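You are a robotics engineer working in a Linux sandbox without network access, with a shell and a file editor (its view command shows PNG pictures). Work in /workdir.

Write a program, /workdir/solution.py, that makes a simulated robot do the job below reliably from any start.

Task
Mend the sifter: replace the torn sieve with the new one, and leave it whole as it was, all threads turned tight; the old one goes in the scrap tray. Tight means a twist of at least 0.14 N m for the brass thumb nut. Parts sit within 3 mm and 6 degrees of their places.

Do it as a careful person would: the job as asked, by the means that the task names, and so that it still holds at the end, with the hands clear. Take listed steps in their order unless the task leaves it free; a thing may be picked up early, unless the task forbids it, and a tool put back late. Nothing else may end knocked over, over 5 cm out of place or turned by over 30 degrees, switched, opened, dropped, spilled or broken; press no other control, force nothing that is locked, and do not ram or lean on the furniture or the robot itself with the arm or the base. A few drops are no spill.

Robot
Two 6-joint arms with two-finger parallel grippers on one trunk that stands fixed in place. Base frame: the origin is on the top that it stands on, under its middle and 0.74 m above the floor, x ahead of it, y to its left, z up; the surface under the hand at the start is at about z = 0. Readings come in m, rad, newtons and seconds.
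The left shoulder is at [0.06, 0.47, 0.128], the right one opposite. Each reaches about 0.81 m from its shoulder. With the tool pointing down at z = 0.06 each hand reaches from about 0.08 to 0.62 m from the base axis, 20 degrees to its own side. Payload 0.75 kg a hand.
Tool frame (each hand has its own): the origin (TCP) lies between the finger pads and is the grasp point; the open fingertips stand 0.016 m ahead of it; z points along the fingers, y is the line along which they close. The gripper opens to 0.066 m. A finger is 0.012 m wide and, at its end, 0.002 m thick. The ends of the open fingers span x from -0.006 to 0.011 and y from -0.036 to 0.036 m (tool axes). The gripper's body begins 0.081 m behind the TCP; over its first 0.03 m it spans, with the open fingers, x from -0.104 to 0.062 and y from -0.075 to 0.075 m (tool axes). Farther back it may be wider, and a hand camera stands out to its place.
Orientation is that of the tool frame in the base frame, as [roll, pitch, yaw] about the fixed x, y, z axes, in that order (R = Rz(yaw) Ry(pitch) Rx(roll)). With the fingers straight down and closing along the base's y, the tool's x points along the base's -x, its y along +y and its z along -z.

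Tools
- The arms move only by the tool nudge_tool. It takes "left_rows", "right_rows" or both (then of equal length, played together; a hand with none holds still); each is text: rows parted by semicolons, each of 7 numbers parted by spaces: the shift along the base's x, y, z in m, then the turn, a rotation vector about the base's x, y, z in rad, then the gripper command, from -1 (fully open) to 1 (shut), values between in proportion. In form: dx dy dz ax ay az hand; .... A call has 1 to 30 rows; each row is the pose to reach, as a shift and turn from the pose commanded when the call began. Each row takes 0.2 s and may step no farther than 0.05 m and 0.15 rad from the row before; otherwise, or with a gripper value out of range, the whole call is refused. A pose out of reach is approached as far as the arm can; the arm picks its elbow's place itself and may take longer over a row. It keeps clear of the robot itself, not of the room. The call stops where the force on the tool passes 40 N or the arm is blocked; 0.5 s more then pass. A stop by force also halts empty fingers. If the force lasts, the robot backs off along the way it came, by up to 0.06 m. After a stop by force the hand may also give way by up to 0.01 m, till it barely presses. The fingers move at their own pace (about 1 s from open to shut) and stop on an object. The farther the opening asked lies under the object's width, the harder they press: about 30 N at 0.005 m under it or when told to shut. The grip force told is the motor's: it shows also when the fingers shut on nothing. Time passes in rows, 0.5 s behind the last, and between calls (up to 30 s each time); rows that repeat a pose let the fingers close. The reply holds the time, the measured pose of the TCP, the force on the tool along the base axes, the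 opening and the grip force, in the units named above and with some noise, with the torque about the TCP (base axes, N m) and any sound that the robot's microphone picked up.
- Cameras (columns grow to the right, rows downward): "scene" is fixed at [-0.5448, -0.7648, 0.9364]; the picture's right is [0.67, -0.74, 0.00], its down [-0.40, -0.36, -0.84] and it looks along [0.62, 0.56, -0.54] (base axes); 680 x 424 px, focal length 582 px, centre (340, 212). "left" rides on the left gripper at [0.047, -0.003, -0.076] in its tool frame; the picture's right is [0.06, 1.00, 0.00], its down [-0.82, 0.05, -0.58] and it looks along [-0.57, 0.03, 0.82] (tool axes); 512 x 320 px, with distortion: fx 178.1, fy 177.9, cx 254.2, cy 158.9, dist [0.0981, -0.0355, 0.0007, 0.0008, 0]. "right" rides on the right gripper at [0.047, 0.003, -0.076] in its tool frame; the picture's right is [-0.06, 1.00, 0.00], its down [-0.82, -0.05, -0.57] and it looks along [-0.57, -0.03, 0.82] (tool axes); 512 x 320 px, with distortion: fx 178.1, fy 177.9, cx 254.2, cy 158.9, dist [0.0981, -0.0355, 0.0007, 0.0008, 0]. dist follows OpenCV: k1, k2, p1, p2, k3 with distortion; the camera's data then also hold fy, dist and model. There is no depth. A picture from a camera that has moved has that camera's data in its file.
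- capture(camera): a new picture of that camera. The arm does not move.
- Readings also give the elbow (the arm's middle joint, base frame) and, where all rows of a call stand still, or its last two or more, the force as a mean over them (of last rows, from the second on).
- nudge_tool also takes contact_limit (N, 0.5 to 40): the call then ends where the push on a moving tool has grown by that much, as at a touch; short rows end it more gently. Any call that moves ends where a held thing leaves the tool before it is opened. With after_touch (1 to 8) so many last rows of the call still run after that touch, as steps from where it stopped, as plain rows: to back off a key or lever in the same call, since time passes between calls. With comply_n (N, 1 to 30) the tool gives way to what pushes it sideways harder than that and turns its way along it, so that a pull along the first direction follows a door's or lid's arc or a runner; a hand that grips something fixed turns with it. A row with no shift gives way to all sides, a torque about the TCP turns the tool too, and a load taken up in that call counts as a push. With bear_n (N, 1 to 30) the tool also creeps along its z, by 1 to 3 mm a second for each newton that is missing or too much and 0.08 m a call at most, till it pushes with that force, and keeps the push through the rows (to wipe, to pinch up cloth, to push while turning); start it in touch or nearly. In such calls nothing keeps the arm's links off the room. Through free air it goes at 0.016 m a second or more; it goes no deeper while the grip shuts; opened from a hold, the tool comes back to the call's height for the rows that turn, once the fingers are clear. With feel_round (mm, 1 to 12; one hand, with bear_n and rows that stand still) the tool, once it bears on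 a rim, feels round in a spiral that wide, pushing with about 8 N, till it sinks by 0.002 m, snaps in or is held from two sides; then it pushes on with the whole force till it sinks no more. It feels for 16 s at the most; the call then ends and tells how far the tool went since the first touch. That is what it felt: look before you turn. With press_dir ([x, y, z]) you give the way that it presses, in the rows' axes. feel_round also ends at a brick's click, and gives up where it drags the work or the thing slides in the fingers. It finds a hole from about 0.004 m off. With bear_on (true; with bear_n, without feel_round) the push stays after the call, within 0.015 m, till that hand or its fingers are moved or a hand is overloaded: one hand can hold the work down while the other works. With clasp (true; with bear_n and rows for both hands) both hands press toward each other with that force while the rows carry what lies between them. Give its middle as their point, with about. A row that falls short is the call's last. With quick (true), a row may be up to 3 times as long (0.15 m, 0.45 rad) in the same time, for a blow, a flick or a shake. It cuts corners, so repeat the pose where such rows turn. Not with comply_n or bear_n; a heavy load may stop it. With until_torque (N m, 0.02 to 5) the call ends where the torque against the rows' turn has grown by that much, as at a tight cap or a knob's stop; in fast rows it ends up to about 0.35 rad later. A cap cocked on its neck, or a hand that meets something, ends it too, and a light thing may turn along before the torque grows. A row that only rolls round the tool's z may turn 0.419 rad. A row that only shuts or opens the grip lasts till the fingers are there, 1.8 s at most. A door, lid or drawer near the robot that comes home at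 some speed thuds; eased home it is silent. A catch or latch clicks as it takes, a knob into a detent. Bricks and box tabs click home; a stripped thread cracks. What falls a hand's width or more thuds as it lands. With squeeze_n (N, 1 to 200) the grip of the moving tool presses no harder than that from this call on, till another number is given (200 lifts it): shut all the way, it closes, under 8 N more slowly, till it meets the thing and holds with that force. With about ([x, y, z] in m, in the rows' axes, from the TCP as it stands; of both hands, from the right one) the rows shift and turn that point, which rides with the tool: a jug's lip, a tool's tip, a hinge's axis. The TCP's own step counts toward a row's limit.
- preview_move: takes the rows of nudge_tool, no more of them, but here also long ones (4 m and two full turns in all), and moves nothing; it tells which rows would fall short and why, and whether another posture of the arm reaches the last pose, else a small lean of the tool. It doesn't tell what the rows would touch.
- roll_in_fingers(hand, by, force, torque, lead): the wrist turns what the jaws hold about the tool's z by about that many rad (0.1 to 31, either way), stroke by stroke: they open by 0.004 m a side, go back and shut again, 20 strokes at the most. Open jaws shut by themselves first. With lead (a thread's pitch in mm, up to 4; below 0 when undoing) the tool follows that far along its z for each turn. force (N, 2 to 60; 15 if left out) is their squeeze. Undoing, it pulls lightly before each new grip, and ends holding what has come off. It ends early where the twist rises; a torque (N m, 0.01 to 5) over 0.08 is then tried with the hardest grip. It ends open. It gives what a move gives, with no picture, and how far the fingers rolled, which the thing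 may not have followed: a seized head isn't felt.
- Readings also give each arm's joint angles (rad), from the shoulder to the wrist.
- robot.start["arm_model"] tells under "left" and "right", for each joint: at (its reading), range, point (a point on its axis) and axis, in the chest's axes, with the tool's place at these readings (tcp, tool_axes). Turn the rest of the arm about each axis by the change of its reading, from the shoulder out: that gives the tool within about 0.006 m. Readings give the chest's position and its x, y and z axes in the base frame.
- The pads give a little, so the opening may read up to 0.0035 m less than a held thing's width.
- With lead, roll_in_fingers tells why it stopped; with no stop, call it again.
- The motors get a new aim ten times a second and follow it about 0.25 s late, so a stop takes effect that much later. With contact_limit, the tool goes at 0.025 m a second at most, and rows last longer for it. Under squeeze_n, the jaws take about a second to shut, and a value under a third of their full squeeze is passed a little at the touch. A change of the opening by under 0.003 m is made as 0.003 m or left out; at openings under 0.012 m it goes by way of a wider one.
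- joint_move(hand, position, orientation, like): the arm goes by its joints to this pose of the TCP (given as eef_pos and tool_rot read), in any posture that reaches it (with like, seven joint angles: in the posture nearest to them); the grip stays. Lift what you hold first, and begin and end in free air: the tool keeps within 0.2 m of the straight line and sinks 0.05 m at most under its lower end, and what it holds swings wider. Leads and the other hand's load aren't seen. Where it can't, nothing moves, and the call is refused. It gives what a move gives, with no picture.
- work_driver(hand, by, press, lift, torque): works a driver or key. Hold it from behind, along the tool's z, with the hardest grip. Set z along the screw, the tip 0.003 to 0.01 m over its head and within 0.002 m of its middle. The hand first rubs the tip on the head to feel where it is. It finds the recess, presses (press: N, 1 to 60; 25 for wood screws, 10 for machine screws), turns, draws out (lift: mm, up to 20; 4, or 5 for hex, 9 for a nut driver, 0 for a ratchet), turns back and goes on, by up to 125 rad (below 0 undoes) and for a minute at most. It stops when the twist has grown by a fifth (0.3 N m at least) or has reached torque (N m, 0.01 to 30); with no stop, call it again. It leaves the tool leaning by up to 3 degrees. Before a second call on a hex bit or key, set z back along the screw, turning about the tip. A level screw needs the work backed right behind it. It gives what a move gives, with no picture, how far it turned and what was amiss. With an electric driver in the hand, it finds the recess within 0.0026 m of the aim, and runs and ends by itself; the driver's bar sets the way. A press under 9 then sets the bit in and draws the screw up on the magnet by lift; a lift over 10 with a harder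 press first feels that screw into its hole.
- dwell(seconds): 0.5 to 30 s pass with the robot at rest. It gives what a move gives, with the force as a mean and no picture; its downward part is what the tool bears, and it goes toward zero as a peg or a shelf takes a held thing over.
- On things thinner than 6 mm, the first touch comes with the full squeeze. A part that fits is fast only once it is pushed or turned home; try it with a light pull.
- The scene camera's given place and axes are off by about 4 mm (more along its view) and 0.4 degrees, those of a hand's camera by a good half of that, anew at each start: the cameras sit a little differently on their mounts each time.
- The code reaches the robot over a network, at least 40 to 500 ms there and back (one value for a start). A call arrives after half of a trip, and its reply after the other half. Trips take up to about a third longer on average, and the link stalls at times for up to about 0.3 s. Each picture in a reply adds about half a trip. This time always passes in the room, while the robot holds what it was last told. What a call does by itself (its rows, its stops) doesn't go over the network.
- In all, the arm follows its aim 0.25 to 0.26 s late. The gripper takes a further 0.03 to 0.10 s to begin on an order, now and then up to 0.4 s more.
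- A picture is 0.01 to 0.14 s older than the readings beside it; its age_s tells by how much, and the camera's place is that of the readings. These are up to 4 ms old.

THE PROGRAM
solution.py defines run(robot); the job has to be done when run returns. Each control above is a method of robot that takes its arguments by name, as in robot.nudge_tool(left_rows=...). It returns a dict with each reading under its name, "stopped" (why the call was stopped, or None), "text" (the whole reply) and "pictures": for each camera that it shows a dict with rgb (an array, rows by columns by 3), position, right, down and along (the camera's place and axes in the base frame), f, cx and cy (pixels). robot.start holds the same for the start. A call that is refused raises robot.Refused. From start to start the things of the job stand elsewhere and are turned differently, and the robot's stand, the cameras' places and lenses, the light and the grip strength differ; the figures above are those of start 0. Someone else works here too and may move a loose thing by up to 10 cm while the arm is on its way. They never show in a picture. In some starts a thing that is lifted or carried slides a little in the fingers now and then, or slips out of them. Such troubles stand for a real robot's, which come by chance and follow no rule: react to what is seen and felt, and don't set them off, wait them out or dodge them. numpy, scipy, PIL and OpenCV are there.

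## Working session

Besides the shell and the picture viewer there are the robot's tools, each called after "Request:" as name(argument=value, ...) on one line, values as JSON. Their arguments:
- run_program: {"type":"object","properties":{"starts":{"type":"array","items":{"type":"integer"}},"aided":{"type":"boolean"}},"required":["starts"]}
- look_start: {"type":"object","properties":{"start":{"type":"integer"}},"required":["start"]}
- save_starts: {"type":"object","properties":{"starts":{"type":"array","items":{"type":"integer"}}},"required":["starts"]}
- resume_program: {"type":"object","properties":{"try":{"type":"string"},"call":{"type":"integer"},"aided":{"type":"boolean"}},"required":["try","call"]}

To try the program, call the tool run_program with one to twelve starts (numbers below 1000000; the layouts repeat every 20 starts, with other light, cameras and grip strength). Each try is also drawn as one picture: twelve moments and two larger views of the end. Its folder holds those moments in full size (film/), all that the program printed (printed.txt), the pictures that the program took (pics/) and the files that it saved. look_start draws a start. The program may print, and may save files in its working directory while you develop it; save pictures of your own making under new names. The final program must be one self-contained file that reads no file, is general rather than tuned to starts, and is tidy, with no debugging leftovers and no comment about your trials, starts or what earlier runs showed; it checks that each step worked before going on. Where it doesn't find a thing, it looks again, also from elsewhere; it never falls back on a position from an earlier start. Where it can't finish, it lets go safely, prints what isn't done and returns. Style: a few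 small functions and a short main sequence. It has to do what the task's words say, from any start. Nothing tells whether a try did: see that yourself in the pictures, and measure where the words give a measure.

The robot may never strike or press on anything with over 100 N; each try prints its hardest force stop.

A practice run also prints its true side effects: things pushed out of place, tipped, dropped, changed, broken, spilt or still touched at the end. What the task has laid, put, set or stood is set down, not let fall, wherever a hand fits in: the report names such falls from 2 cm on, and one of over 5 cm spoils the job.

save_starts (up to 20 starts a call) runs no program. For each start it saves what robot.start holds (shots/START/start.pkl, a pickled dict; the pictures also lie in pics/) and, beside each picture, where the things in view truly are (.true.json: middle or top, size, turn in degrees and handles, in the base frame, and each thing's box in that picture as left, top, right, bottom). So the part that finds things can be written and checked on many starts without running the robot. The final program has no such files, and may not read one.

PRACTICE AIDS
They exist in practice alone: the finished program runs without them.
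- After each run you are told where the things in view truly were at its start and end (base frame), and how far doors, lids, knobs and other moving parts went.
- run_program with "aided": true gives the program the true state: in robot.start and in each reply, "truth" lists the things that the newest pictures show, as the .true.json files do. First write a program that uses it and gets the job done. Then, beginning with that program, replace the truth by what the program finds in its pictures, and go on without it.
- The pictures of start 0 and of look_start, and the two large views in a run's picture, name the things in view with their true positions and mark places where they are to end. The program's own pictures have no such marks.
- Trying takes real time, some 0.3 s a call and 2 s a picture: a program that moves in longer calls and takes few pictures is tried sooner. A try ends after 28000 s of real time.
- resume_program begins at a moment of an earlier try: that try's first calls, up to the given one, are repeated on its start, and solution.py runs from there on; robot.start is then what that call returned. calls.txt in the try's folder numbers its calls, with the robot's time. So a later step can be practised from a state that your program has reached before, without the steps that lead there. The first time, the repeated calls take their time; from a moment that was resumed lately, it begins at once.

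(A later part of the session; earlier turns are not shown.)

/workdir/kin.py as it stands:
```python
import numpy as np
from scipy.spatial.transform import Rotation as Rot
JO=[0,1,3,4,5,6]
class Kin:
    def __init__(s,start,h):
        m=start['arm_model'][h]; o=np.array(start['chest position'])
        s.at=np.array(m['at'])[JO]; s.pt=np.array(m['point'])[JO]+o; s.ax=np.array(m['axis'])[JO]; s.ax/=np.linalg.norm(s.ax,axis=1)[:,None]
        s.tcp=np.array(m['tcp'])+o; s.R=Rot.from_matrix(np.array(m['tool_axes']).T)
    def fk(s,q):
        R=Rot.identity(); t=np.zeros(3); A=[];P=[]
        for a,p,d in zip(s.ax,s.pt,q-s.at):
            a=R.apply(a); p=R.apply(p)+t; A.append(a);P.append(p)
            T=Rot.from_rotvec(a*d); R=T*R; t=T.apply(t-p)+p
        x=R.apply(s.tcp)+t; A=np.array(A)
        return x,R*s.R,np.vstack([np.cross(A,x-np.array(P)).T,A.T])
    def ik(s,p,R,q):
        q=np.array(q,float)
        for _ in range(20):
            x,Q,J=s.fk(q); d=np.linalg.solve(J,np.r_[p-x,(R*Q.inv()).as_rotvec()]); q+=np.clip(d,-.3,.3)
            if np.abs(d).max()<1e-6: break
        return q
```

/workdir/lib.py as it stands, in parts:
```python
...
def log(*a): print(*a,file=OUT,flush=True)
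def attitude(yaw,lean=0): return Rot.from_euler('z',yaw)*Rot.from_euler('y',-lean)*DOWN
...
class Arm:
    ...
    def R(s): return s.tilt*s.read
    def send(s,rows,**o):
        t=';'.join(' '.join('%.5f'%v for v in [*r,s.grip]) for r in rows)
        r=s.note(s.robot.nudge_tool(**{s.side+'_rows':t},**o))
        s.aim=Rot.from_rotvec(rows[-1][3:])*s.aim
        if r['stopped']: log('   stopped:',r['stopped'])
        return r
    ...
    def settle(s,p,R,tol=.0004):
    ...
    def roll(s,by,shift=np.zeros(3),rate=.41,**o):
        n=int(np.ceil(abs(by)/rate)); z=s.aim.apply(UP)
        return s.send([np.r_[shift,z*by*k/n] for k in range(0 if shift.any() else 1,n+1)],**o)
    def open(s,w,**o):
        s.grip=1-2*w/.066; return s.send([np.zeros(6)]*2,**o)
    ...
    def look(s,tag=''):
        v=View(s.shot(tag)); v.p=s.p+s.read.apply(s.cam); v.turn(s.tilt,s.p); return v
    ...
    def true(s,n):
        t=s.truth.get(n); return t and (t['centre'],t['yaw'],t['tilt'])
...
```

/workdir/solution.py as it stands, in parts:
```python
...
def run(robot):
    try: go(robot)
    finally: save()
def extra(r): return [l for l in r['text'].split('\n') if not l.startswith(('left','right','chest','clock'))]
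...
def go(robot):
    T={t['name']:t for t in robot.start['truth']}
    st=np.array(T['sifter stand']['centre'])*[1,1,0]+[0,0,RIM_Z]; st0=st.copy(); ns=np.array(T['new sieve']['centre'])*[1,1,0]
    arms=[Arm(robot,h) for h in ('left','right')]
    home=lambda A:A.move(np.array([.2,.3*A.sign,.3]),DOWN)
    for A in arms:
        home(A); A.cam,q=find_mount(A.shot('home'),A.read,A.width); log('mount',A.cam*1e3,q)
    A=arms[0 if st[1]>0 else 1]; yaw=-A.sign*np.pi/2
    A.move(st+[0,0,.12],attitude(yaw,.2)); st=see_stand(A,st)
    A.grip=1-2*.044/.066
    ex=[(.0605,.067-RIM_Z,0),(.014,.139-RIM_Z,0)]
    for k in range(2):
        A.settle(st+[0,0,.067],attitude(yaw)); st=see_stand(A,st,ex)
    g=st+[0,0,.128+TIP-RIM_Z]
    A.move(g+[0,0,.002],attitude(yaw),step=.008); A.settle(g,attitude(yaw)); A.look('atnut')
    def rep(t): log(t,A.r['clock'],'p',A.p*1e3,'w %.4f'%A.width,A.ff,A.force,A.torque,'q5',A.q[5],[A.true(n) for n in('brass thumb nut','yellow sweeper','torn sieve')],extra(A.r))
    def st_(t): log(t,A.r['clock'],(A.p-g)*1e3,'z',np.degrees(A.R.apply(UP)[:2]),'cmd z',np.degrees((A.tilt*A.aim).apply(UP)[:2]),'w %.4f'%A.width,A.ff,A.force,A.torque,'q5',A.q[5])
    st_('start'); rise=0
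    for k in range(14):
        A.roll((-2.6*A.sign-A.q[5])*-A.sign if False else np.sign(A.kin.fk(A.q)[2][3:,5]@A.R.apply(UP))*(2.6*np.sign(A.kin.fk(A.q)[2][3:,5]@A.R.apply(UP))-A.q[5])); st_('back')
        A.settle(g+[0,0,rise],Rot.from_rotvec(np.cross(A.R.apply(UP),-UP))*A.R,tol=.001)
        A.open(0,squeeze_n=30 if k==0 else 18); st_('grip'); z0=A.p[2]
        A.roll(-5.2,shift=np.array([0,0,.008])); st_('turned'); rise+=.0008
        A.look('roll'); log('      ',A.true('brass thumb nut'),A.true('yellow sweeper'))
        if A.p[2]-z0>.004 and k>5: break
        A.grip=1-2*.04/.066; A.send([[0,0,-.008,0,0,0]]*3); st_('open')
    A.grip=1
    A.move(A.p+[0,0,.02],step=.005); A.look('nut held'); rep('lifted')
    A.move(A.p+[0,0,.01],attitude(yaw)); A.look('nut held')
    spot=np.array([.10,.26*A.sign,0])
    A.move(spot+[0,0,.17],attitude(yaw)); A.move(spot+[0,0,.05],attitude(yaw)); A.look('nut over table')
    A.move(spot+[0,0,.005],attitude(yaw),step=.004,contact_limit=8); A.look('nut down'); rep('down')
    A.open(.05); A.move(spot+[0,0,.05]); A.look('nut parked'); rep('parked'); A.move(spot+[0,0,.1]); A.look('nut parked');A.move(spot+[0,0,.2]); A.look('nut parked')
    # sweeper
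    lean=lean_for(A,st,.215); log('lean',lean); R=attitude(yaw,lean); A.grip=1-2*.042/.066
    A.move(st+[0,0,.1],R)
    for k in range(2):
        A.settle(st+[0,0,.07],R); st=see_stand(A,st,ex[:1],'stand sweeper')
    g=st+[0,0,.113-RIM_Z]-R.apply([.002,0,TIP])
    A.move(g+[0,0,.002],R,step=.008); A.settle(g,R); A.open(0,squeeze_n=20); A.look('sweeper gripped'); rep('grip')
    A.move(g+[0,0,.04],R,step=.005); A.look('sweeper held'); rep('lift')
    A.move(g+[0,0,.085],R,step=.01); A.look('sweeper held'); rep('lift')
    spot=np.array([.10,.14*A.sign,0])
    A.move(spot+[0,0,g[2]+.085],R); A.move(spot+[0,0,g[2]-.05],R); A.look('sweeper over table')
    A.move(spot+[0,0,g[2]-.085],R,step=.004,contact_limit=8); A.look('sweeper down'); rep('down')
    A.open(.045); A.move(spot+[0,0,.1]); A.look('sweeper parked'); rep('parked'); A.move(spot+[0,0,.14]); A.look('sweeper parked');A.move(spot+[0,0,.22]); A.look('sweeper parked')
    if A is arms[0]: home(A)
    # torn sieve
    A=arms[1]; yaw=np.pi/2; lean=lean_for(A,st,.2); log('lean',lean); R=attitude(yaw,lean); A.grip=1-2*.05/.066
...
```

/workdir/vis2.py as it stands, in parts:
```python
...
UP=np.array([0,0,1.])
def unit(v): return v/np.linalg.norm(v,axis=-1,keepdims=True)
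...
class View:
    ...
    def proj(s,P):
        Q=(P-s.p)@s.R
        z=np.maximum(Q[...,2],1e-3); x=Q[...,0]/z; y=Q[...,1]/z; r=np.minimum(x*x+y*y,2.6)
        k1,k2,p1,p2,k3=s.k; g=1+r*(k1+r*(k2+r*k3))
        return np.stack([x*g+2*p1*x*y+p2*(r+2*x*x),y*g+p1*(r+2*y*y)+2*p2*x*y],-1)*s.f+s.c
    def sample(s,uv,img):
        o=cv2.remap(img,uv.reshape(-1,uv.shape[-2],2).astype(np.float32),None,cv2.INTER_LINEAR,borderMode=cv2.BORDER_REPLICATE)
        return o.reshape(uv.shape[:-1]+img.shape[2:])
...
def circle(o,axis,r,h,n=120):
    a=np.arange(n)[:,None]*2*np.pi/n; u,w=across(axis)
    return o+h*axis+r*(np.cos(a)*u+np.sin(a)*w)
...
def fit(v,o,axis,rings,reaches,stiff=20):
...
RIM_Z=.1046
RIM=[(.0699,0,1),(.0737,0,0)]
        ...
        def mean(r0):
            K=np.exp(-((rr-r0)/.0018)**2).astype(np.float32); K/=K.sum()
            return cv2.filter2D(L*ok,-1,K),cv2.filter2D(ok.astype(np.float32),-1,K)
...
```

```bash
cd /workdir; grep -v -e settle -e ^open -e ^back runs/011_start8/out.txt | sed 's/cmd z \[[^]]*\]//' | cut -c1-230
```

```text
mount [ 47.69  -0.6  -74.65] 0.9423076923076923
mount [ 48.58   3.41 -76.8 ] 1.0
stand [ 264.67   44.77  105.59] q 1.00 [ 0.72 -3.55  0.  ]
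stand [ 264.23   44.29  105.6 ] q 0.86 [ 0.49 -3.56  0.01]
stand [ 264.42   44.31  105.9 ] q 0.84 [ 0.5  -3.53  0.01]
start 31.7 [-0.92  0.09 -1.1 ] z [-0.57  0.52]  w 0.0439 0.0 [-1.8  3.6 -1.3] [-0.03 -0.05  0.04] q5 -0.483
grip 39.7 [ 0.18 -0.11  0.6 ] z [-0.   -0.17]  w 0.0258 33.1 [ 0.1 -1.2  0. ] [ 0.09  0.03  0.09] q5 -2.587
turned 43.4 [-0.22  0.29  4.4 ] z [-0.48  0.23]  w 0.0252 33.2 [ -0.5   1.3 -10.5] [-0.08  0.02 -0.07] q5 2.601
       ([0.265, 0.04, 0.133], -162.0, 0) ([0.265, 0.042, 0.104], -90.0, 0)
grip 53.2 [-0.92  0.29 -1.  ] z [-0.11  0.45]  w 0.0272 15.9 [-1.7  3.8  0. ] [-0.18  0.03 -0.02] q5 -2.588
turned 56.9 [-0.32  0.49  0.7 ] z [-0.42  1.24]  w 0.0272 15.7 [-1.2  4.2 -3.3] [-0.01  0.02 -0.05] q5 2.609
       ([0.265, 0.04, 0.133], 136.0, 0) ([0.265, 0.042, 0.104], -90.0, 0)
grip 67.2 [-0.22  0.19  2.3 ] z [ 0.24 -0.28]  w 0.0262 15.5 [ 0.2 -1.8  3.5] [ 0.03  0.05  0.02] q5 -2.594
turned 70.8 [-0.12  1.29  4.1 ] z [-0.18  0.45]  w 0.0252 16.7 [ 0.4  0.9 -3.2] [-0.12  0.12 -0.07] q5 2.599
       ([0.265, 0.04, 0.134], 64.0, 0) ([0.265, 0.042, 0.104], -90.0, 0)
grip 79.6 [-1.22  0.59  1.7 ] z [-0.48  0.28]  w 0.0272 15.7 [-0.6  1.6 -0.9] [-0.11 -0.01  0.06] q5 -2.594
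turned 83.3 [-0.12  0.49  3.5 ] z [-0.46  0.54]  w 0.0272 15.6 [ 1.8 -2.1 -3.4] [-0.11  0.02 -0.07] q5 2.594
       ([0.265, 0.04, 0.135], 3.0, 0) ([0.265, 0.042, 0.104], -90.0, 0)
grip 94.6 [ 1.28 -0.71  3.1 ] z [-0.04  0.33]  w 0.0262 16.3 [-2.2  4.2  0.1] [-0.13 -0.03  0.01] q5 -2.588
turned 98.3 [-0.12 -1.01  4.9 ] z [-0.45  0.65]  w 0.0255 15.8 [-0.8  3.8 -2.8] [ 0.03  0.13 -0.05] q5 2.599
       ([0.265, 0.04, 0.136], -70.0, 0) ([0.265, 0.042, 0.104], -90.0, 0)
grip 108.1 [-0.52  0.49  4.6 ] z [-0.07 -0.03]  w 0.0272 16.1 [ 1.1 -2.5 -0.2] [ 0.06  0.04 -0.02] q5 -2.594
turned 111.8 [-0.12  0.19  8.  ] z [ 0.01 -0.05]  w 0.0269 16.1 [ 1.4 -3.6 -7.2] [-0.05  0.01 -0.09] q5 2.594
       ([0.265, 0.04, 0.137], -130.0, 0) ([0.265, 0.042, 0.104], -90.0, 0)
grip 119.1 [-1.12  0.69  4.3 ] z [-0.03 -0.39]  w 0.0269 16.3 [ 1.8 -4.6 -0.5] [ 0.05  0.02  0.07] q5 -2.594
turned 122.8 [ 0.08  2.49  9.5 ] z [-0.03  0.13]  w 0.0255 15.9 [-0.1 -0.6 -2.9] [-0.05 -0.08 -0.1 ] q5 2.59
       ([0.265, 0.04, 0.137], 153.0, 0) ([0.265, 0.042, 0.104], -90.0, 0)
   stopped: stopped in row 5 (left hand): the held thing left the tool; the commanded pose is now the measured one
lifted 125.3 p [ 265.5   46.4  176.9] w 0.0000 6.5 [-0.1 -0.2 -2.1] [-0.05  0.03  0.  ] q5 2.608 [([0.265, 0.04, 0.137], 154.0, 0), ([0.265, 0.042, 0.104], -90.0, 0), ([0.265, 0.04, 0.084], -90.0, 0)] ['stopped in row 5 (left hand
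   stopped: stopped in row 11 (left hand): the force on the tool changed by as much as was asked; the commanded pose now lies on the row's line, as far along as the tool got
down 141.7 p [  99.5  262.3   17.5] w 0.0000 6.4 [ 0.1 -2.6  0.3] [ 0.02  0.01  0.03] q5 -0.323 [([0.265, 0.04, 0.137], 154.0, 0), ([0.265, 0.042, 0.104], -90.0, 0), ([0.265, 0.04, 0.084], -90.0, 0)] ["stopped in row 11 (left hand
parked 145.5 p [ 101.9  258.4   52.6] w 0.0496 0.2 [-0.2 -0.2 -2.8] [-0.06 -0.01 -0.04] q5 -0.307 [([0.265, 0.04, 0.137], 154.0, 0), ([0.265, 0.042, 0.104], -90.0, 0), ([0.265, 0.04, 0.084], -90.0, 0)] []
lean 0.0
stand [ 264.92   43.93  105.75] q 0.80 [ 0.21 -3.93  0.02]
stand [ 265.26   43.75  105.47] q 0.80 [ 0.17 -4.01  0.02]
grip 173.9 p [ 264.6   41.2  126.7] w 0.0272 17.8 [ 1.2 -1.5  0.5] [ 0.03  0.03  0.01] q5 -0.483 [([0.265, 0.04, 0.137], 154.0, 0), ([0.265, 0.043, 0.104], -90.0, 0), ([0.265, 0.04, 0.084], -90.0, 0)] []
   stopped: stopped in row 10 (left hand): the held thing left the tool; the commanded pose is now the measured one
lift 177.5 p [ 265.8   41.2  172.7] w 0.0003 0.1 [ 0.2 -0.6 -1. ] [-0.01 -0.05 -0.02] q5 -0.473 [([0.264, 0.042, 0.137], 158.0, 0), ([0.264, 0.043, 0.104], -92.0, 0), ([0.264, 0.042, 0.084], -90.0, 0)] ['stopped in row 10 (left ha
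lift 180.1 p [ 265.7   40.1  208. ] w 0.0000 0.0 [-3.2  5.5 -1.9] [ 0.   -0.04 -0.02] q5 -0.469 [([0.264, 0.042, 0.137], 158.0, 0), ([0.264, 0.043, 0.104], -92.0, 0), ([0.264, 0.042, 0.084], -90.0, 0)] []
down 188.5 p [  99.1  138.8   45.5] w 0.0000 0.1 [-0.8 -1.7  2. ] [ 0.04  0.02  0.02] q5 -0.216 [([0.264, 0.042, 0.137], 158.0, 0), ([0.264, 0.043, 0.104], -92.0, 0), ([0.264, 0.042, 0.084], -90.0, 0)] []
parked 192.3 p [ 100.5  140.5  100. ] w 0.0445 0.1 [ 0.1  0.2 -2.1] [-0.04  0.03 -0.03] q5 -0.208 [([0.264, 0.042, 0.137], 158.0, 0), ([0.264, 0.043, 0.104], -92.0, 0), ([0.264, 0.042, 0.084], -90.0, 0)] []
lean 0.25
stand [ 269.86   36.91  102.56] q 0.86 [ 2.93  0.21  0.  ]
stand [ 269.19   36.35  102.31] q 0.68 [ 2.72  0.31 -0.  ]
stand [ 269.18   36.24  101.98] q 0.68 [ 2.74  0.29 -0.  ]
grip 233.7 p [ 268.7   35.1   96. ] w 0.0272 17.5 [ 0.4 -0.9  0.3] [-0.05 -0.01  0.03] q5 -0.449 [([0.264, 0.042, 0.137], 158.0, 0), ([0.264, 0.044, 0.104], -92.0, 0), ([0.264, 0.042, 0.084], -90.0, 0)] []
lift 237.9 p [ 268.7   30.4  123.2] w 0.0258 18.7 [ -1.9  -2.1 -14. ] [-0.02 -0.07  0.01] q5 -0.431 [([0.264, 0.042, 0.137], 159.0, 0), ([0.264, 0.044, 0.11], -82.0, 0), ([0.264, 0.042, 0.084], -78.0, 0)] []
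lift 242.1 p [ 269.4   35.4  157.4] w 0.0255 17.7 [ -5.2 -11.3 -33.1] [-0.18  0.06  0.  ] q5 -0.417 [([0.264, 0.047, 0.156], 167.0, 4), ([0.264, 0.048, 0.128], -69.0, 4), ([0.267, 0.046, 0.102], -80.0, 4)] []
   stopped: stopped in row 3 (right hand): the force on the tool passed its limit at 40 N (the readings are from after the stop); the commanded pose is now the measured one
   stopped: stopped in row 7 (right hand): the held thing left the tool; the commanded pose is now the measured one
   stopped: stopped in row 3 (right hand): the force on the tool changed by as much as was asked; the commanded pose now lies on the row's line, as far along as the tool got
down 249.2 p [268.2 -99.3 106. ] w 0.0000 26.2 [ 0.   1.6  0. ] [ 0.02  0.07  0.05] q5 -0.695 [([0.274, -0.037, 0.137], 141.0, 0), ([0.275, -0.035, 0.104], -100.0, 0), ([0.274, -0.036, 0.084], -105.0, 0)] ['stops so far: 1, the ha
parked 253.1 p [ 268.5 -101.   170. ] w 0.0496 0.1 [ 0.  -0.3 -3.5] [ 0.06 -0.04  0.03] q5 -0.656 [([0.275, -0.037, 0.137], 141.0, 0), ([0.275, -0.035, 0.104], -100.0, 0), ([0.274, -0.037, 0.084], -105.0, 0)] ['stops so far: 1, th
lean 0.0
stand [ 323.81   54.48  120.01] q 0.24 [ -2.41 -18.99   0.13]
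stand [ 348.66   57.34  122.22] q 0.23 [ -5.74 -24.34   0.57]
stand [ 363.54   66.01  127.94] q 0.23 [ -3.91 -30.53  -0.14]
stand [ 325.2    33.8    99.79] q 0.19 [ -5.26 -16.75   0.71]
grip 298.4 p [ 324.1  270.4   53. ] w 0.0000 25.7 [-0.3  0.6 -1.5] [ 0.03  0.05 -0.02] q5 -1.025 [([0.275, -0.037, 0.137], 141.0, 0), ([0.275, -0.035, 0.104], -100.0, 0), ([0.274, -0.037, 0.084], -105.0, 0)] ['stops so far: 1, the
([0.264, 0.26, 0.02], 126.0, 0)
([0.264, 0.26, 0.02], 126.0, 0)
([0.264, 0.26, 0.02], 126.0, 0)
([0.264, 0.26, 0.02], 126.0, 0)
([0.264, 0.26, 0.02], 126.0, 0)
([0.264, 0.26, 0.02], 126.0, 0)
```

```bash
cd /workdir
cat > dev.py <<'EOF'
import pickle
class Done(BaseException): pass
class Recorder:
    def __init__(s,robot,resume=None):
        s.robot=robot; s.calls=[]; s.old=[]; s.Refused=robot.Refused if robot else type('Refused',(Exception,),{})
        if resume:
            s.start,old=pickle.load(open(f'/workdir/runs/{resume[0]}/rec.pkl','rb')); s.old=old[:resume[1]]
        else: s.start=robot.start
    def __getattr__(s,name):
        def call(**k):
            i=len(s.calls)
            if i<len(s.old):
                assert s.old[i][0]==name,(i,name,s.old[i][0]); r=s.old[i][2]
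            elif s.robot is None: raise Done()
            else: r=getattr(s.robot,name)(**k)
            s.calls.append((name,k,r)); return r
        return call
    def save(s): pickle.dump((s.start,s.calls),open('rec.pkl','wb'))
EOF
python3 - <<'EOF'
s=open('lib.py').read()
s=s.replace("        if r['stopped']: log","        if 'now the measured one' in (r['stopped'] or ''): s.aim=s.read; s.slack[:]=0\n        if r['stopped']: log")
open('lib.py','w').write(s)
s=open('solution.py').read()
s=s.replace("""    try: go(robot)
    finally: save()""","""    import dev; robot=dev.Recorder(robot,RESUME)
    try: go(robot)
    finally: save(); robot.save()
RESUME=None""")
a=s.index("    def st_(t)"); b=s.index("    A.grip=1\n")
s=s[:a]+"""    def st_(t): log(t,len(robot.calls),A.r['clock'],(A.p-g)*1e3,'z',np.degrees(A.R.apply(UP)[:2]),'w %.4f'%A.width,A.ff,A.force,A.torque,'q5',A.q[5])
    st_('start'); rise=0; way=np.sign(A.kin.fk(A.q)[2][3:,5]@A.R.apply(UP))
    for k in range(14):
        A.roll(2.6-way*A.q[5])
        p=g+[0,0,rise]; d=p-A.p
        if np.linalg.norm(d[:2])>.0012 or abs(d[2])>.0015: A.settle(p,Rot.from_rotvec(np.cross(A.R.apply(UP),-UP))*A.R,tol=.001)
        A.open(0,squeeze_n=30 if k==0 else 18)
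        A.roll(-5.2); st_('turned')
        A.open(.04)
        v=A.look('roll'); o,a,q=fit(v,st,UP,RIM+ex[:1],(3,2,2))
        hs=np.arange(.137,.16,.0002); sc=[]
        for h in hs:
            P=circle(o,a,.014,h-RIM_Z); u=v.proj(P); n=unit(u-u.mean(0)); sc.append(np.mean(np.minimum(np.linalg.norm(v.sample((u+n)[None],v.img)-v.sample((u-n)[None],v.img),axis=2),40)))
        h=hs[np.argmax(sc)]; rise=h-.139
        log('      h %.1f'%(h*1e3),A.true('brass thumb nut'),A.true('yellow sweeper'),A.true('sifter stand'))
    A.roll(-way*A.q[5]); A.settle(g+[0,0,rise],attitude(yaw),tol=.001); A.open(0); A.look('nut gripped')
"""+s[b:]
s=s.replace("A.look('nut held'); rep('lifted')","A.look('nut held'); rep('lifted'); assert A.width>.02")
s=s.replace("A.look('sweeper held'); rep('lift')","A.look('sweeper held'); rep('lift'); assert A.width>.02")
open('solution.py','w').write(s)
EOF
```

```text
(no output)
```

Request:
run_program(starts=[8], aided=true)

```text
start 8: the program ran to its end; ended at 435 s after 279 calls; force stops 0; side effects: sifter sieve is still touched; picture: runs/012_start8/film.png
truly, at the start (base frame, m): new sieve middle [0.264, 0.26, 0.02], turned 126.0 degrees; yellow sweeper middle [0.265, 0.042, 0.104], turned -90.0 degrees; brass thumb nut middle [0.265, 0.04, 0.132], turned -90.0 degrees; torn sieve middle [0.265, 0.04, 0.084], turned -90.0 degrees; scrap tray top [0.27, -0.18, 0.004], turned -90.0 degrees; sifter stand middle [0.265, 0.04, 0.068], turned -90.0 degrees; scrap tray middle [0.27, -0.18, 0.015], turned -90.0 degrees; leaflet middle [0.522, -0.1, 0.133], turned -82.0 degrees; filling nozzle middle [0.211, 0.404, 0.025], turned -65.0 degrees; black push cap middle [0.325, 0.415, 0.011], turned -90.0 degrees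; white piston middle [0.325, 0.5, 0.059], turned -90.0 degrees; pump barrel middle [0.205, 0.5, 0.043], turned -90.0 degrees
truly, at the end (base frame, m): new sieve middle [0.265, 0.04, 0.175], turned 129.0 degrees; yellow sweeper middle [0.1, 0.14, 0.034], turned -92.0 degrees; brass thumb nut middle [0.101, 0.254, 0.007], turned 107.0 degrees; torn sieve middle [0.274, -0.184, 0.024], turned -90.0 degrees; scrap tray top [0.27, -0.18, 0.004], turned -90.0 degrees; sifter stand middle [0.265, 0.04, 0.068], turned -90.0 degrees; scrap tray middle [0.27, -0.18, 0.015], turned -90.0 degrees; leaflet middle [0.522, -0.1, 0.133], turned -82.0 degrees; filling nozzle middle [0.211, 0.404, 0.025], turned -65.0 degrees; black push cap middle [0.325, 0.415, 0.011], turned -90.0 degrees
```

```bash
cd /workdir; grep -v -e settle -e ^open -e ^back runs/012_start8/out.txt | cut -c1-200
```

```text
mount [ 47.7   -0.79 -74.64] 0.9423076923076923
mount [ 48.59   3.41 -76.8 ] 1.0
stand [ 264.77   45.28  105.7 ] q 1.00 [ 0.8 -3.5  0. ]
stand [ 264.15   44.32  105.45] q 0.87 [ 0.51 -3.54  0.01]
stand [ 264.34   44.57  105.76] q 0.86 [ 0.52 -3.5   0.01]
start 18 23.9 [ 0.06  0.23 -2.96] z [ 0.09  0.34] w 0.0439 0.2 [ 0.4 -0.6  1.6] [ 0.02  0.05  0.03] q5 -0.475
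turned 27 39.2 [-0.04 -0.67  2.64] z [ 0.01 -0.58] w 0.0252 32.9 [ 2.1 -4.2 -4.6] [ 0.12  0.06 -0.1 ] q5 2.599
      h 140.2 ([0.265, 0.04, 0.133], -161.0, 0) ([0.265, 0.042, 0.104], -90.0, 0) ([0.265, 0.04, 0.068], -90.0, 0)
turned 36 55.0 [-0.04  0.33  3.44] z [ 0.18  0.1 ] w 0.0272 16.7 [ 1.1 -0.4  0.1] [-0.04  0.03 -0.08] q5 2.618
      h 140.4 ([0.265, 0.04, 0.133], 137.0, 0) ([0.265, 0.042, 0.104], -90.0, 0) ([0.265, 0.04, 0.068], -90.0, 0)
turned 43 68.6 [-0.04  2.03  1.34] z [ 0.09  0.59] w 0.0252 15.7 [-1.2  2.8  2.6] [-0.1   0.08 -0.07] q5 2.594
      h 141.8 ([0.265, 0.04, 0.134], 63.0, 0) ([0.265, 0.042, 0.104], -90.0, 0) ([0.265, 0.04, 0.068], -90.0, 0)
turned 52 84.8 [-0.04  0.23  5.14] z [ 0.27 -0.05] w 0.0272 16.1 [ 2.5 -4.6  1.1] [ 0.05  0.12 -0.05] q5 2.592
      h 142.2 ([0.265, 0.04, 0.135], 0.0, 0) ([0.265, 0.042, 0.104], -90.0, 0) ([0.265, 0.04, 0.068], -90.0, 0)
turned 61 100.7 [-0.04 -2.27  3.64] z [ 0.43 -0.52] w 0.0255 15.9 [ 2.  -3.4 -5. ] [ 0.06  0.11 -0.07] q5 2.613
      h 143.2 ([0.265, 0.04, 0.136], -69.0, 0) ([0.265, 0.042, 0.104], -90.0, 0) ([0.265, 0.04, 0.068], -90.0, 0)
turned 69 115.2 [ 0.06 -0.57  4.04] z [-0.01 -0.22] w 0.0272 15.8 [ 2.7 -4.1 -0.2] [ 0.05  0.16 -0.08] q5 2.615
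      h 143.2 ([0.265, 0.04, 0.137], -131.0, 0) ([0.265, 0.042, 0.104], -90.0, 0) ([0.265, 0.04, 0.068], -90.0, 0)
turned 78 131.4 [-0.54 -2.47  1.54] z [ 0.41 -0.32] w 0.0252 15.8 [ 0.6 -2.4  1.1] [ 0.03  0.08 -0.07] q5 2.585
      h 144.8 ([0.265, 0.04, 0.137], 151.0, 0) ([0.265, 0.042, 0.104], -90.0, 0) ([0.265, 0.04, 0.068], -90.0, 0)
turned 87 147.5 [ 0.16 -0.07  5.04] z [-0.34  0.08] w 0.0255 15.7 [-3.2  5.2  1. ] [-0.04 -0.01 -0.05] q5 2.611
      h 144.8 ([0.265, 0.04, 0.138], 108.0, 0) ([0.265, 0.042, 0.104], -90.0, 0) ([0.265, 0.04, 0.068], -90.0, 0)
turned 99 167.3 [-0.44 -0.87  4.94] z [ 0.67 -0.41] w 0.0272 15.8 [ 2.5 -3.9  1.8] [-0.01  0.03 -0.03] q5 2.613
      h 145.4 ([0.265, 0.04, 0.138], 47.0, 0) ([0.265, 0.042, 0.104], -90.0, 0) ([0.265, 0.04, 0.068], -90.0, 0)
turned 104 178.1 [ 0.16  0.23  6.04] z [ 0.76 -0.36] w 0.0269 15.8 [ 0.  -1.4 -0.8] [ 0.02  0.   -0.06] q5 2.588
      h 145.2 ([0.265, 0.04, 0.138], -17.0, 0) ([0.265, 0.042, 0.104], -90.0, 0) ([0.265, 0.04, 0.068], -90.0, 0)
turned 109 188.9 [-0.64 -0.27  6.54] z [ 0.8  -0.54] w 0.0255 15.5 [ 0.1 -1.3 -0.4] [-0.01 -0.08 -0.03] q5 2.592
      h 145.6 ([0.265, 0.04, 0.138], -74.0, 0) ([0.265, 0.042, 0.104], -90.0, 0) ([0.265, 0.04, 0.068], -90.0, 0)
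turned 114 199.9 [ 0.16  0.53  8.24] z [ 0.69 -0.47] w 0.0272 15.7 [-0.1 -1.   1. ] [ 0.11  0.07 -0.07] q5 2.59
      h 144.8 ([0.265, 0.04, 0.138], -137.0, 0) ([0.265, 0.042, 0.104], -90.0, 0) ([0.265, 0.04, 0.068], -90.0, 0)
turned 123 215.7 [ 0.46 -0.57  8.64] z [-0.66 -0.35] w 0.0255 16.4 [-0.8  1.3  0.1] [-0.08 -0.01 -0.03] q5 2.592
      h 145.2 ([0.265, 0.04, 0.138], 156.0, 0) ([0.265, 0.042, 0.104], -90.0, 0) ([0.265, 0.04, 0.068], -90.0, 0)
turned 129 227.8 [-0.64 -0.97  6.74] z [ 0.53 -0.48] w 0.0258 15.3 [ 3.1 -3.5  0. ] [-0.01  0.03 -0.03] q5 2.601
      h 145.0 ([0.265, 0.04, 0.138], 102.0, 0) ([0.265, 0.042, 0.104], -90.0, 0) ([0.265, 0.04, 0.068], -90.0, 0)
lifted 246.0 p [ 264.7   45.4  166.2] w 0.0255 15.7 [-1.3  2.  -2.7] [-0.03  0.04  0.01] q5 -0.475 [([0.265, 0.04, 0.155], 108.0, 1), ([0.265, 0.042, 0.104], -90.0, 0), ([0.265, 0.04, 0.084], -90.0, 0
   stopped: stopped in row 11 (left hand): the force on the tool changed by as much as was asked; the commanded pose now lies on the row's line, as far along as the tool got
down 257.0 p [  99.5  259.4   17.6] w 0.0255 16.3 [ 1.2 -1.3  1.2] [-0.01 -0.1   0.  ] q5 -0.311 [([0.101, 0.254, 0.007], 107.0, 0), ([0.265, 0.042, 0.104], -90.0, 0), ([0.265, 0.04, 0.084], -90.0, 0)
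parked 260.7 p [ 101.   258.3   54.3] w 0.0503 0.1 [-0.1 -0.7 -1.4] [-0.03 -0.01  0.  ] q5 -0.311 [([0.101, 0.254, 0.007], 107.0, 0), ([0.265, 0.042, 0.104], -90.0, 0), ([0.265, 0.04, 0.084], -90.0, 0
lean 0.0
stand [ 264.78   44.28  106.04] q 0.84 [ 0.46 -3.84  0.01]
stand [ 264.51   44.23  105.45] q 0.83 [ 0.62 -3.8   0.01]
grip 291.4 p [ 264.4   41.1  127.3] w 0.0272 17.4 [ 1.5 -2.6  4.3] [ 0.03  0.01 -0.03] q5 -0.485 [([0.101, 0.254, 0.007], 107.0, 0), ([0.265, 0.042, 0.104], -91.0, 0), ([0.265, 0.04, 0.084], -90.0, 0)
lift 294.7 p [ 263.9   41.8  170. ] w 0.0272 17.7 [ 0.1  0.4 -2.2] [-0.06 -0.06  0.  ] q5 -0.476 [([0.101, 0.254, 0.007], 107.0, 0), ([0.265, 0.043, 0.147], -90.0, 1), ([0.265, 0.04, 0.084], -90.0, 0)
lift 297.3 p [ 265.3   41.7  217.4] w 0.0272 17.4 [-1.4  5.7 -2.7] [-0.04 -0.02 -0.05] q5 -0.463 [([0.101, 0.254, 0.007], 107.0, 0), ([0.266, 0.043, 0.195], -89.0, 0), ([0.265, 0.04, 0.084], -90.0, 0)
   stopped: stopped in row 9 (left hand): the force on the tool changed by as much as was asked; the commanded pose now lies on the row's line, as far along as the tool got
down 305.5 p [  98.8  139.9   57.2] w 0.0272 18.1 [-0.5  0.2  0. ] [-0.03  0.   -0.01] q5 -0.201 [([0.101, 0.254, 0.007], 107.0, 0), ([0.1, 0.14, 0.034], -92.0, 0), ([0.265, 0.04, 0.084], -90.0, 0)] [
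parked 308.9 p [  99.5  141.4  102.4] w 0.0452 0.0 [ 0.4  0.1 -1.1] [-0.05  0.04  0.  ] q5 -0.185 [([0.101, 0.254, 0.007], 107.0, 0), ([0.1, 0.14, 0.034], -92.0, 0), ([0.265, 0.04, 0.084], -90.0, 0)] 
lean 0.25
stand [ 269.88   34.76  102.09] q 0.96 [ 2.91  0.38  0.  ]
stand [ 269.75   33.95  102.08] q 0.79 [ 2.49  0.43 -0.  ]
stand [ 269.64   33.88  102.  ] q 0.80 [ 2.41  0.45 -0.  ]
grip 355.5 p [ 268.7   33.6  100.6] w 0.0272 17.8 [ 0.7  0.  -0.2] [-0.04  0.08  0.03] q5 -0.449 [([0.101, 0.254, 0.007], 107.0, 0), ([0.1, 0.14, 0.034], -92.0, 0), ([0.265, 0.039, 0.084], -90.0, 0)] 
lift 358.9 p [ 269.7   33.2  134.1] w 0.0272 17.9 [-0.8 -0.2 -2.9] [ 0.02 -0.07 -0.03] q5 -0.433 [([0.101, 0.254, 0.007], 107.0, 0), ([0.1, 0.14, 0.034], -92.0, 0), ([0.265, 0.039, 0.118], -90.0, 0)] 
lift 362.6 p [ 271.5   34.   186.5] w 0.0272 18.1 [-2.3 -4.1 -3.5] [ 0.06 -0.03  0.03] q5 -0.426 [([0.101, 0.254, 0.007], 107.0, 0), ([0.1, 0.14, 0.034], -92.0, 0), ([0.267, 0.041, 0.17], -90.0, 1)] [
   stopped: stopped in row 8 (right hand): the force on the tool changed by as much as was asked; the commanded pose now lies on the row's line, as far along as the tool got
down 371.3 p [ 275.8 -187.    38.8] w 0.0275 18.3 [ 1.   1.5 -0.3] [ 0.06  0.02 -0.06] q5 -0.866 [([0.101, 0.254, 0.007], 107.0, 0), ([0.1, 0.14, 0.034], -92.0, 0), ([0.274, -0.184, 0.024], -90.0, 0)]
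parked 375.0 p [ 277.6 -187.8  100.2] w 0.0503 0.1 [-0.6 -1.6 -2.6] [ 0.02 -0.06  0.01] q5 -0.806 [([0.101, 0.254, 0.007], 107.0, 0), ([0.1, 0.14, 0.034], -92.0, 0), ([0.274, -0.184, 0.024], -90.0, 0)
lean 0.0
stand [ 265.63   44.84  106.18] q 1.00 [ 0.7  -3.89  0.  ]
stand [ 264.56   44.7   105.7 ] q 0.99 [ 0.77 -3.71  0.  ]
stand [ 264.43   44.95  105.45] q 0.98 [ 1.25 -3.57 -0.02]
stand [ 264.34   44.84  106.09] q 0.93 [ 0.46 -3.69  0.01]
grip 417.2 p [ 263.9  261.    35.2] w 0.0272 19.0 [ 1.  -0.2 -0.6] [ 0.01  0.05  0.01] q5 -0.855 [([0.101, 0.254, 0.007], 107.0, 0), ([0.1, 0.14, 0.034], -92.0, 0), ([0.274, -0.184, 0.024], -90.0, 0)]
([0.269, 0.12, 0.17], 129.0, 1)
([0.268, 0.09, 0.173], 128.0, 1)
([0.206, 0.036, 0.171], 129.0, 1)
([0.325, 0.039, 0.171], 130.0, 1)
([0.267, 0.006, 0.17], 129.0, 1)
([0.265, 0.04, 0.175], 129.0, 1)
```

```bash
cd /workdir && ls && wc -l *.py && nproc && free -g
```

```text
__pycache__
an1.py
an2.py
an3.py
an4.py
arm.py
dev.py
fit1.py
kin.py
lib.py
mont.py
pics
runs
shots
show.py
solution.py
start0
tmp
vis.py
vis2.py
   10 an1.py
   16 an2.py
   55 an3.py
   19 an4.py
   38 arm.py
   18 dev.py
   42 fit1.py
   21 kin.py
   91 lib.py
   12 mont.py
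    8 show.py
   93 solution.py
   61 vis.py
   84 vis2.py
  568 total
2
               total        used        free      shared  buff/cache   available
Mem:               3           0           3           0           0           3
Swap:              0           0           0
```

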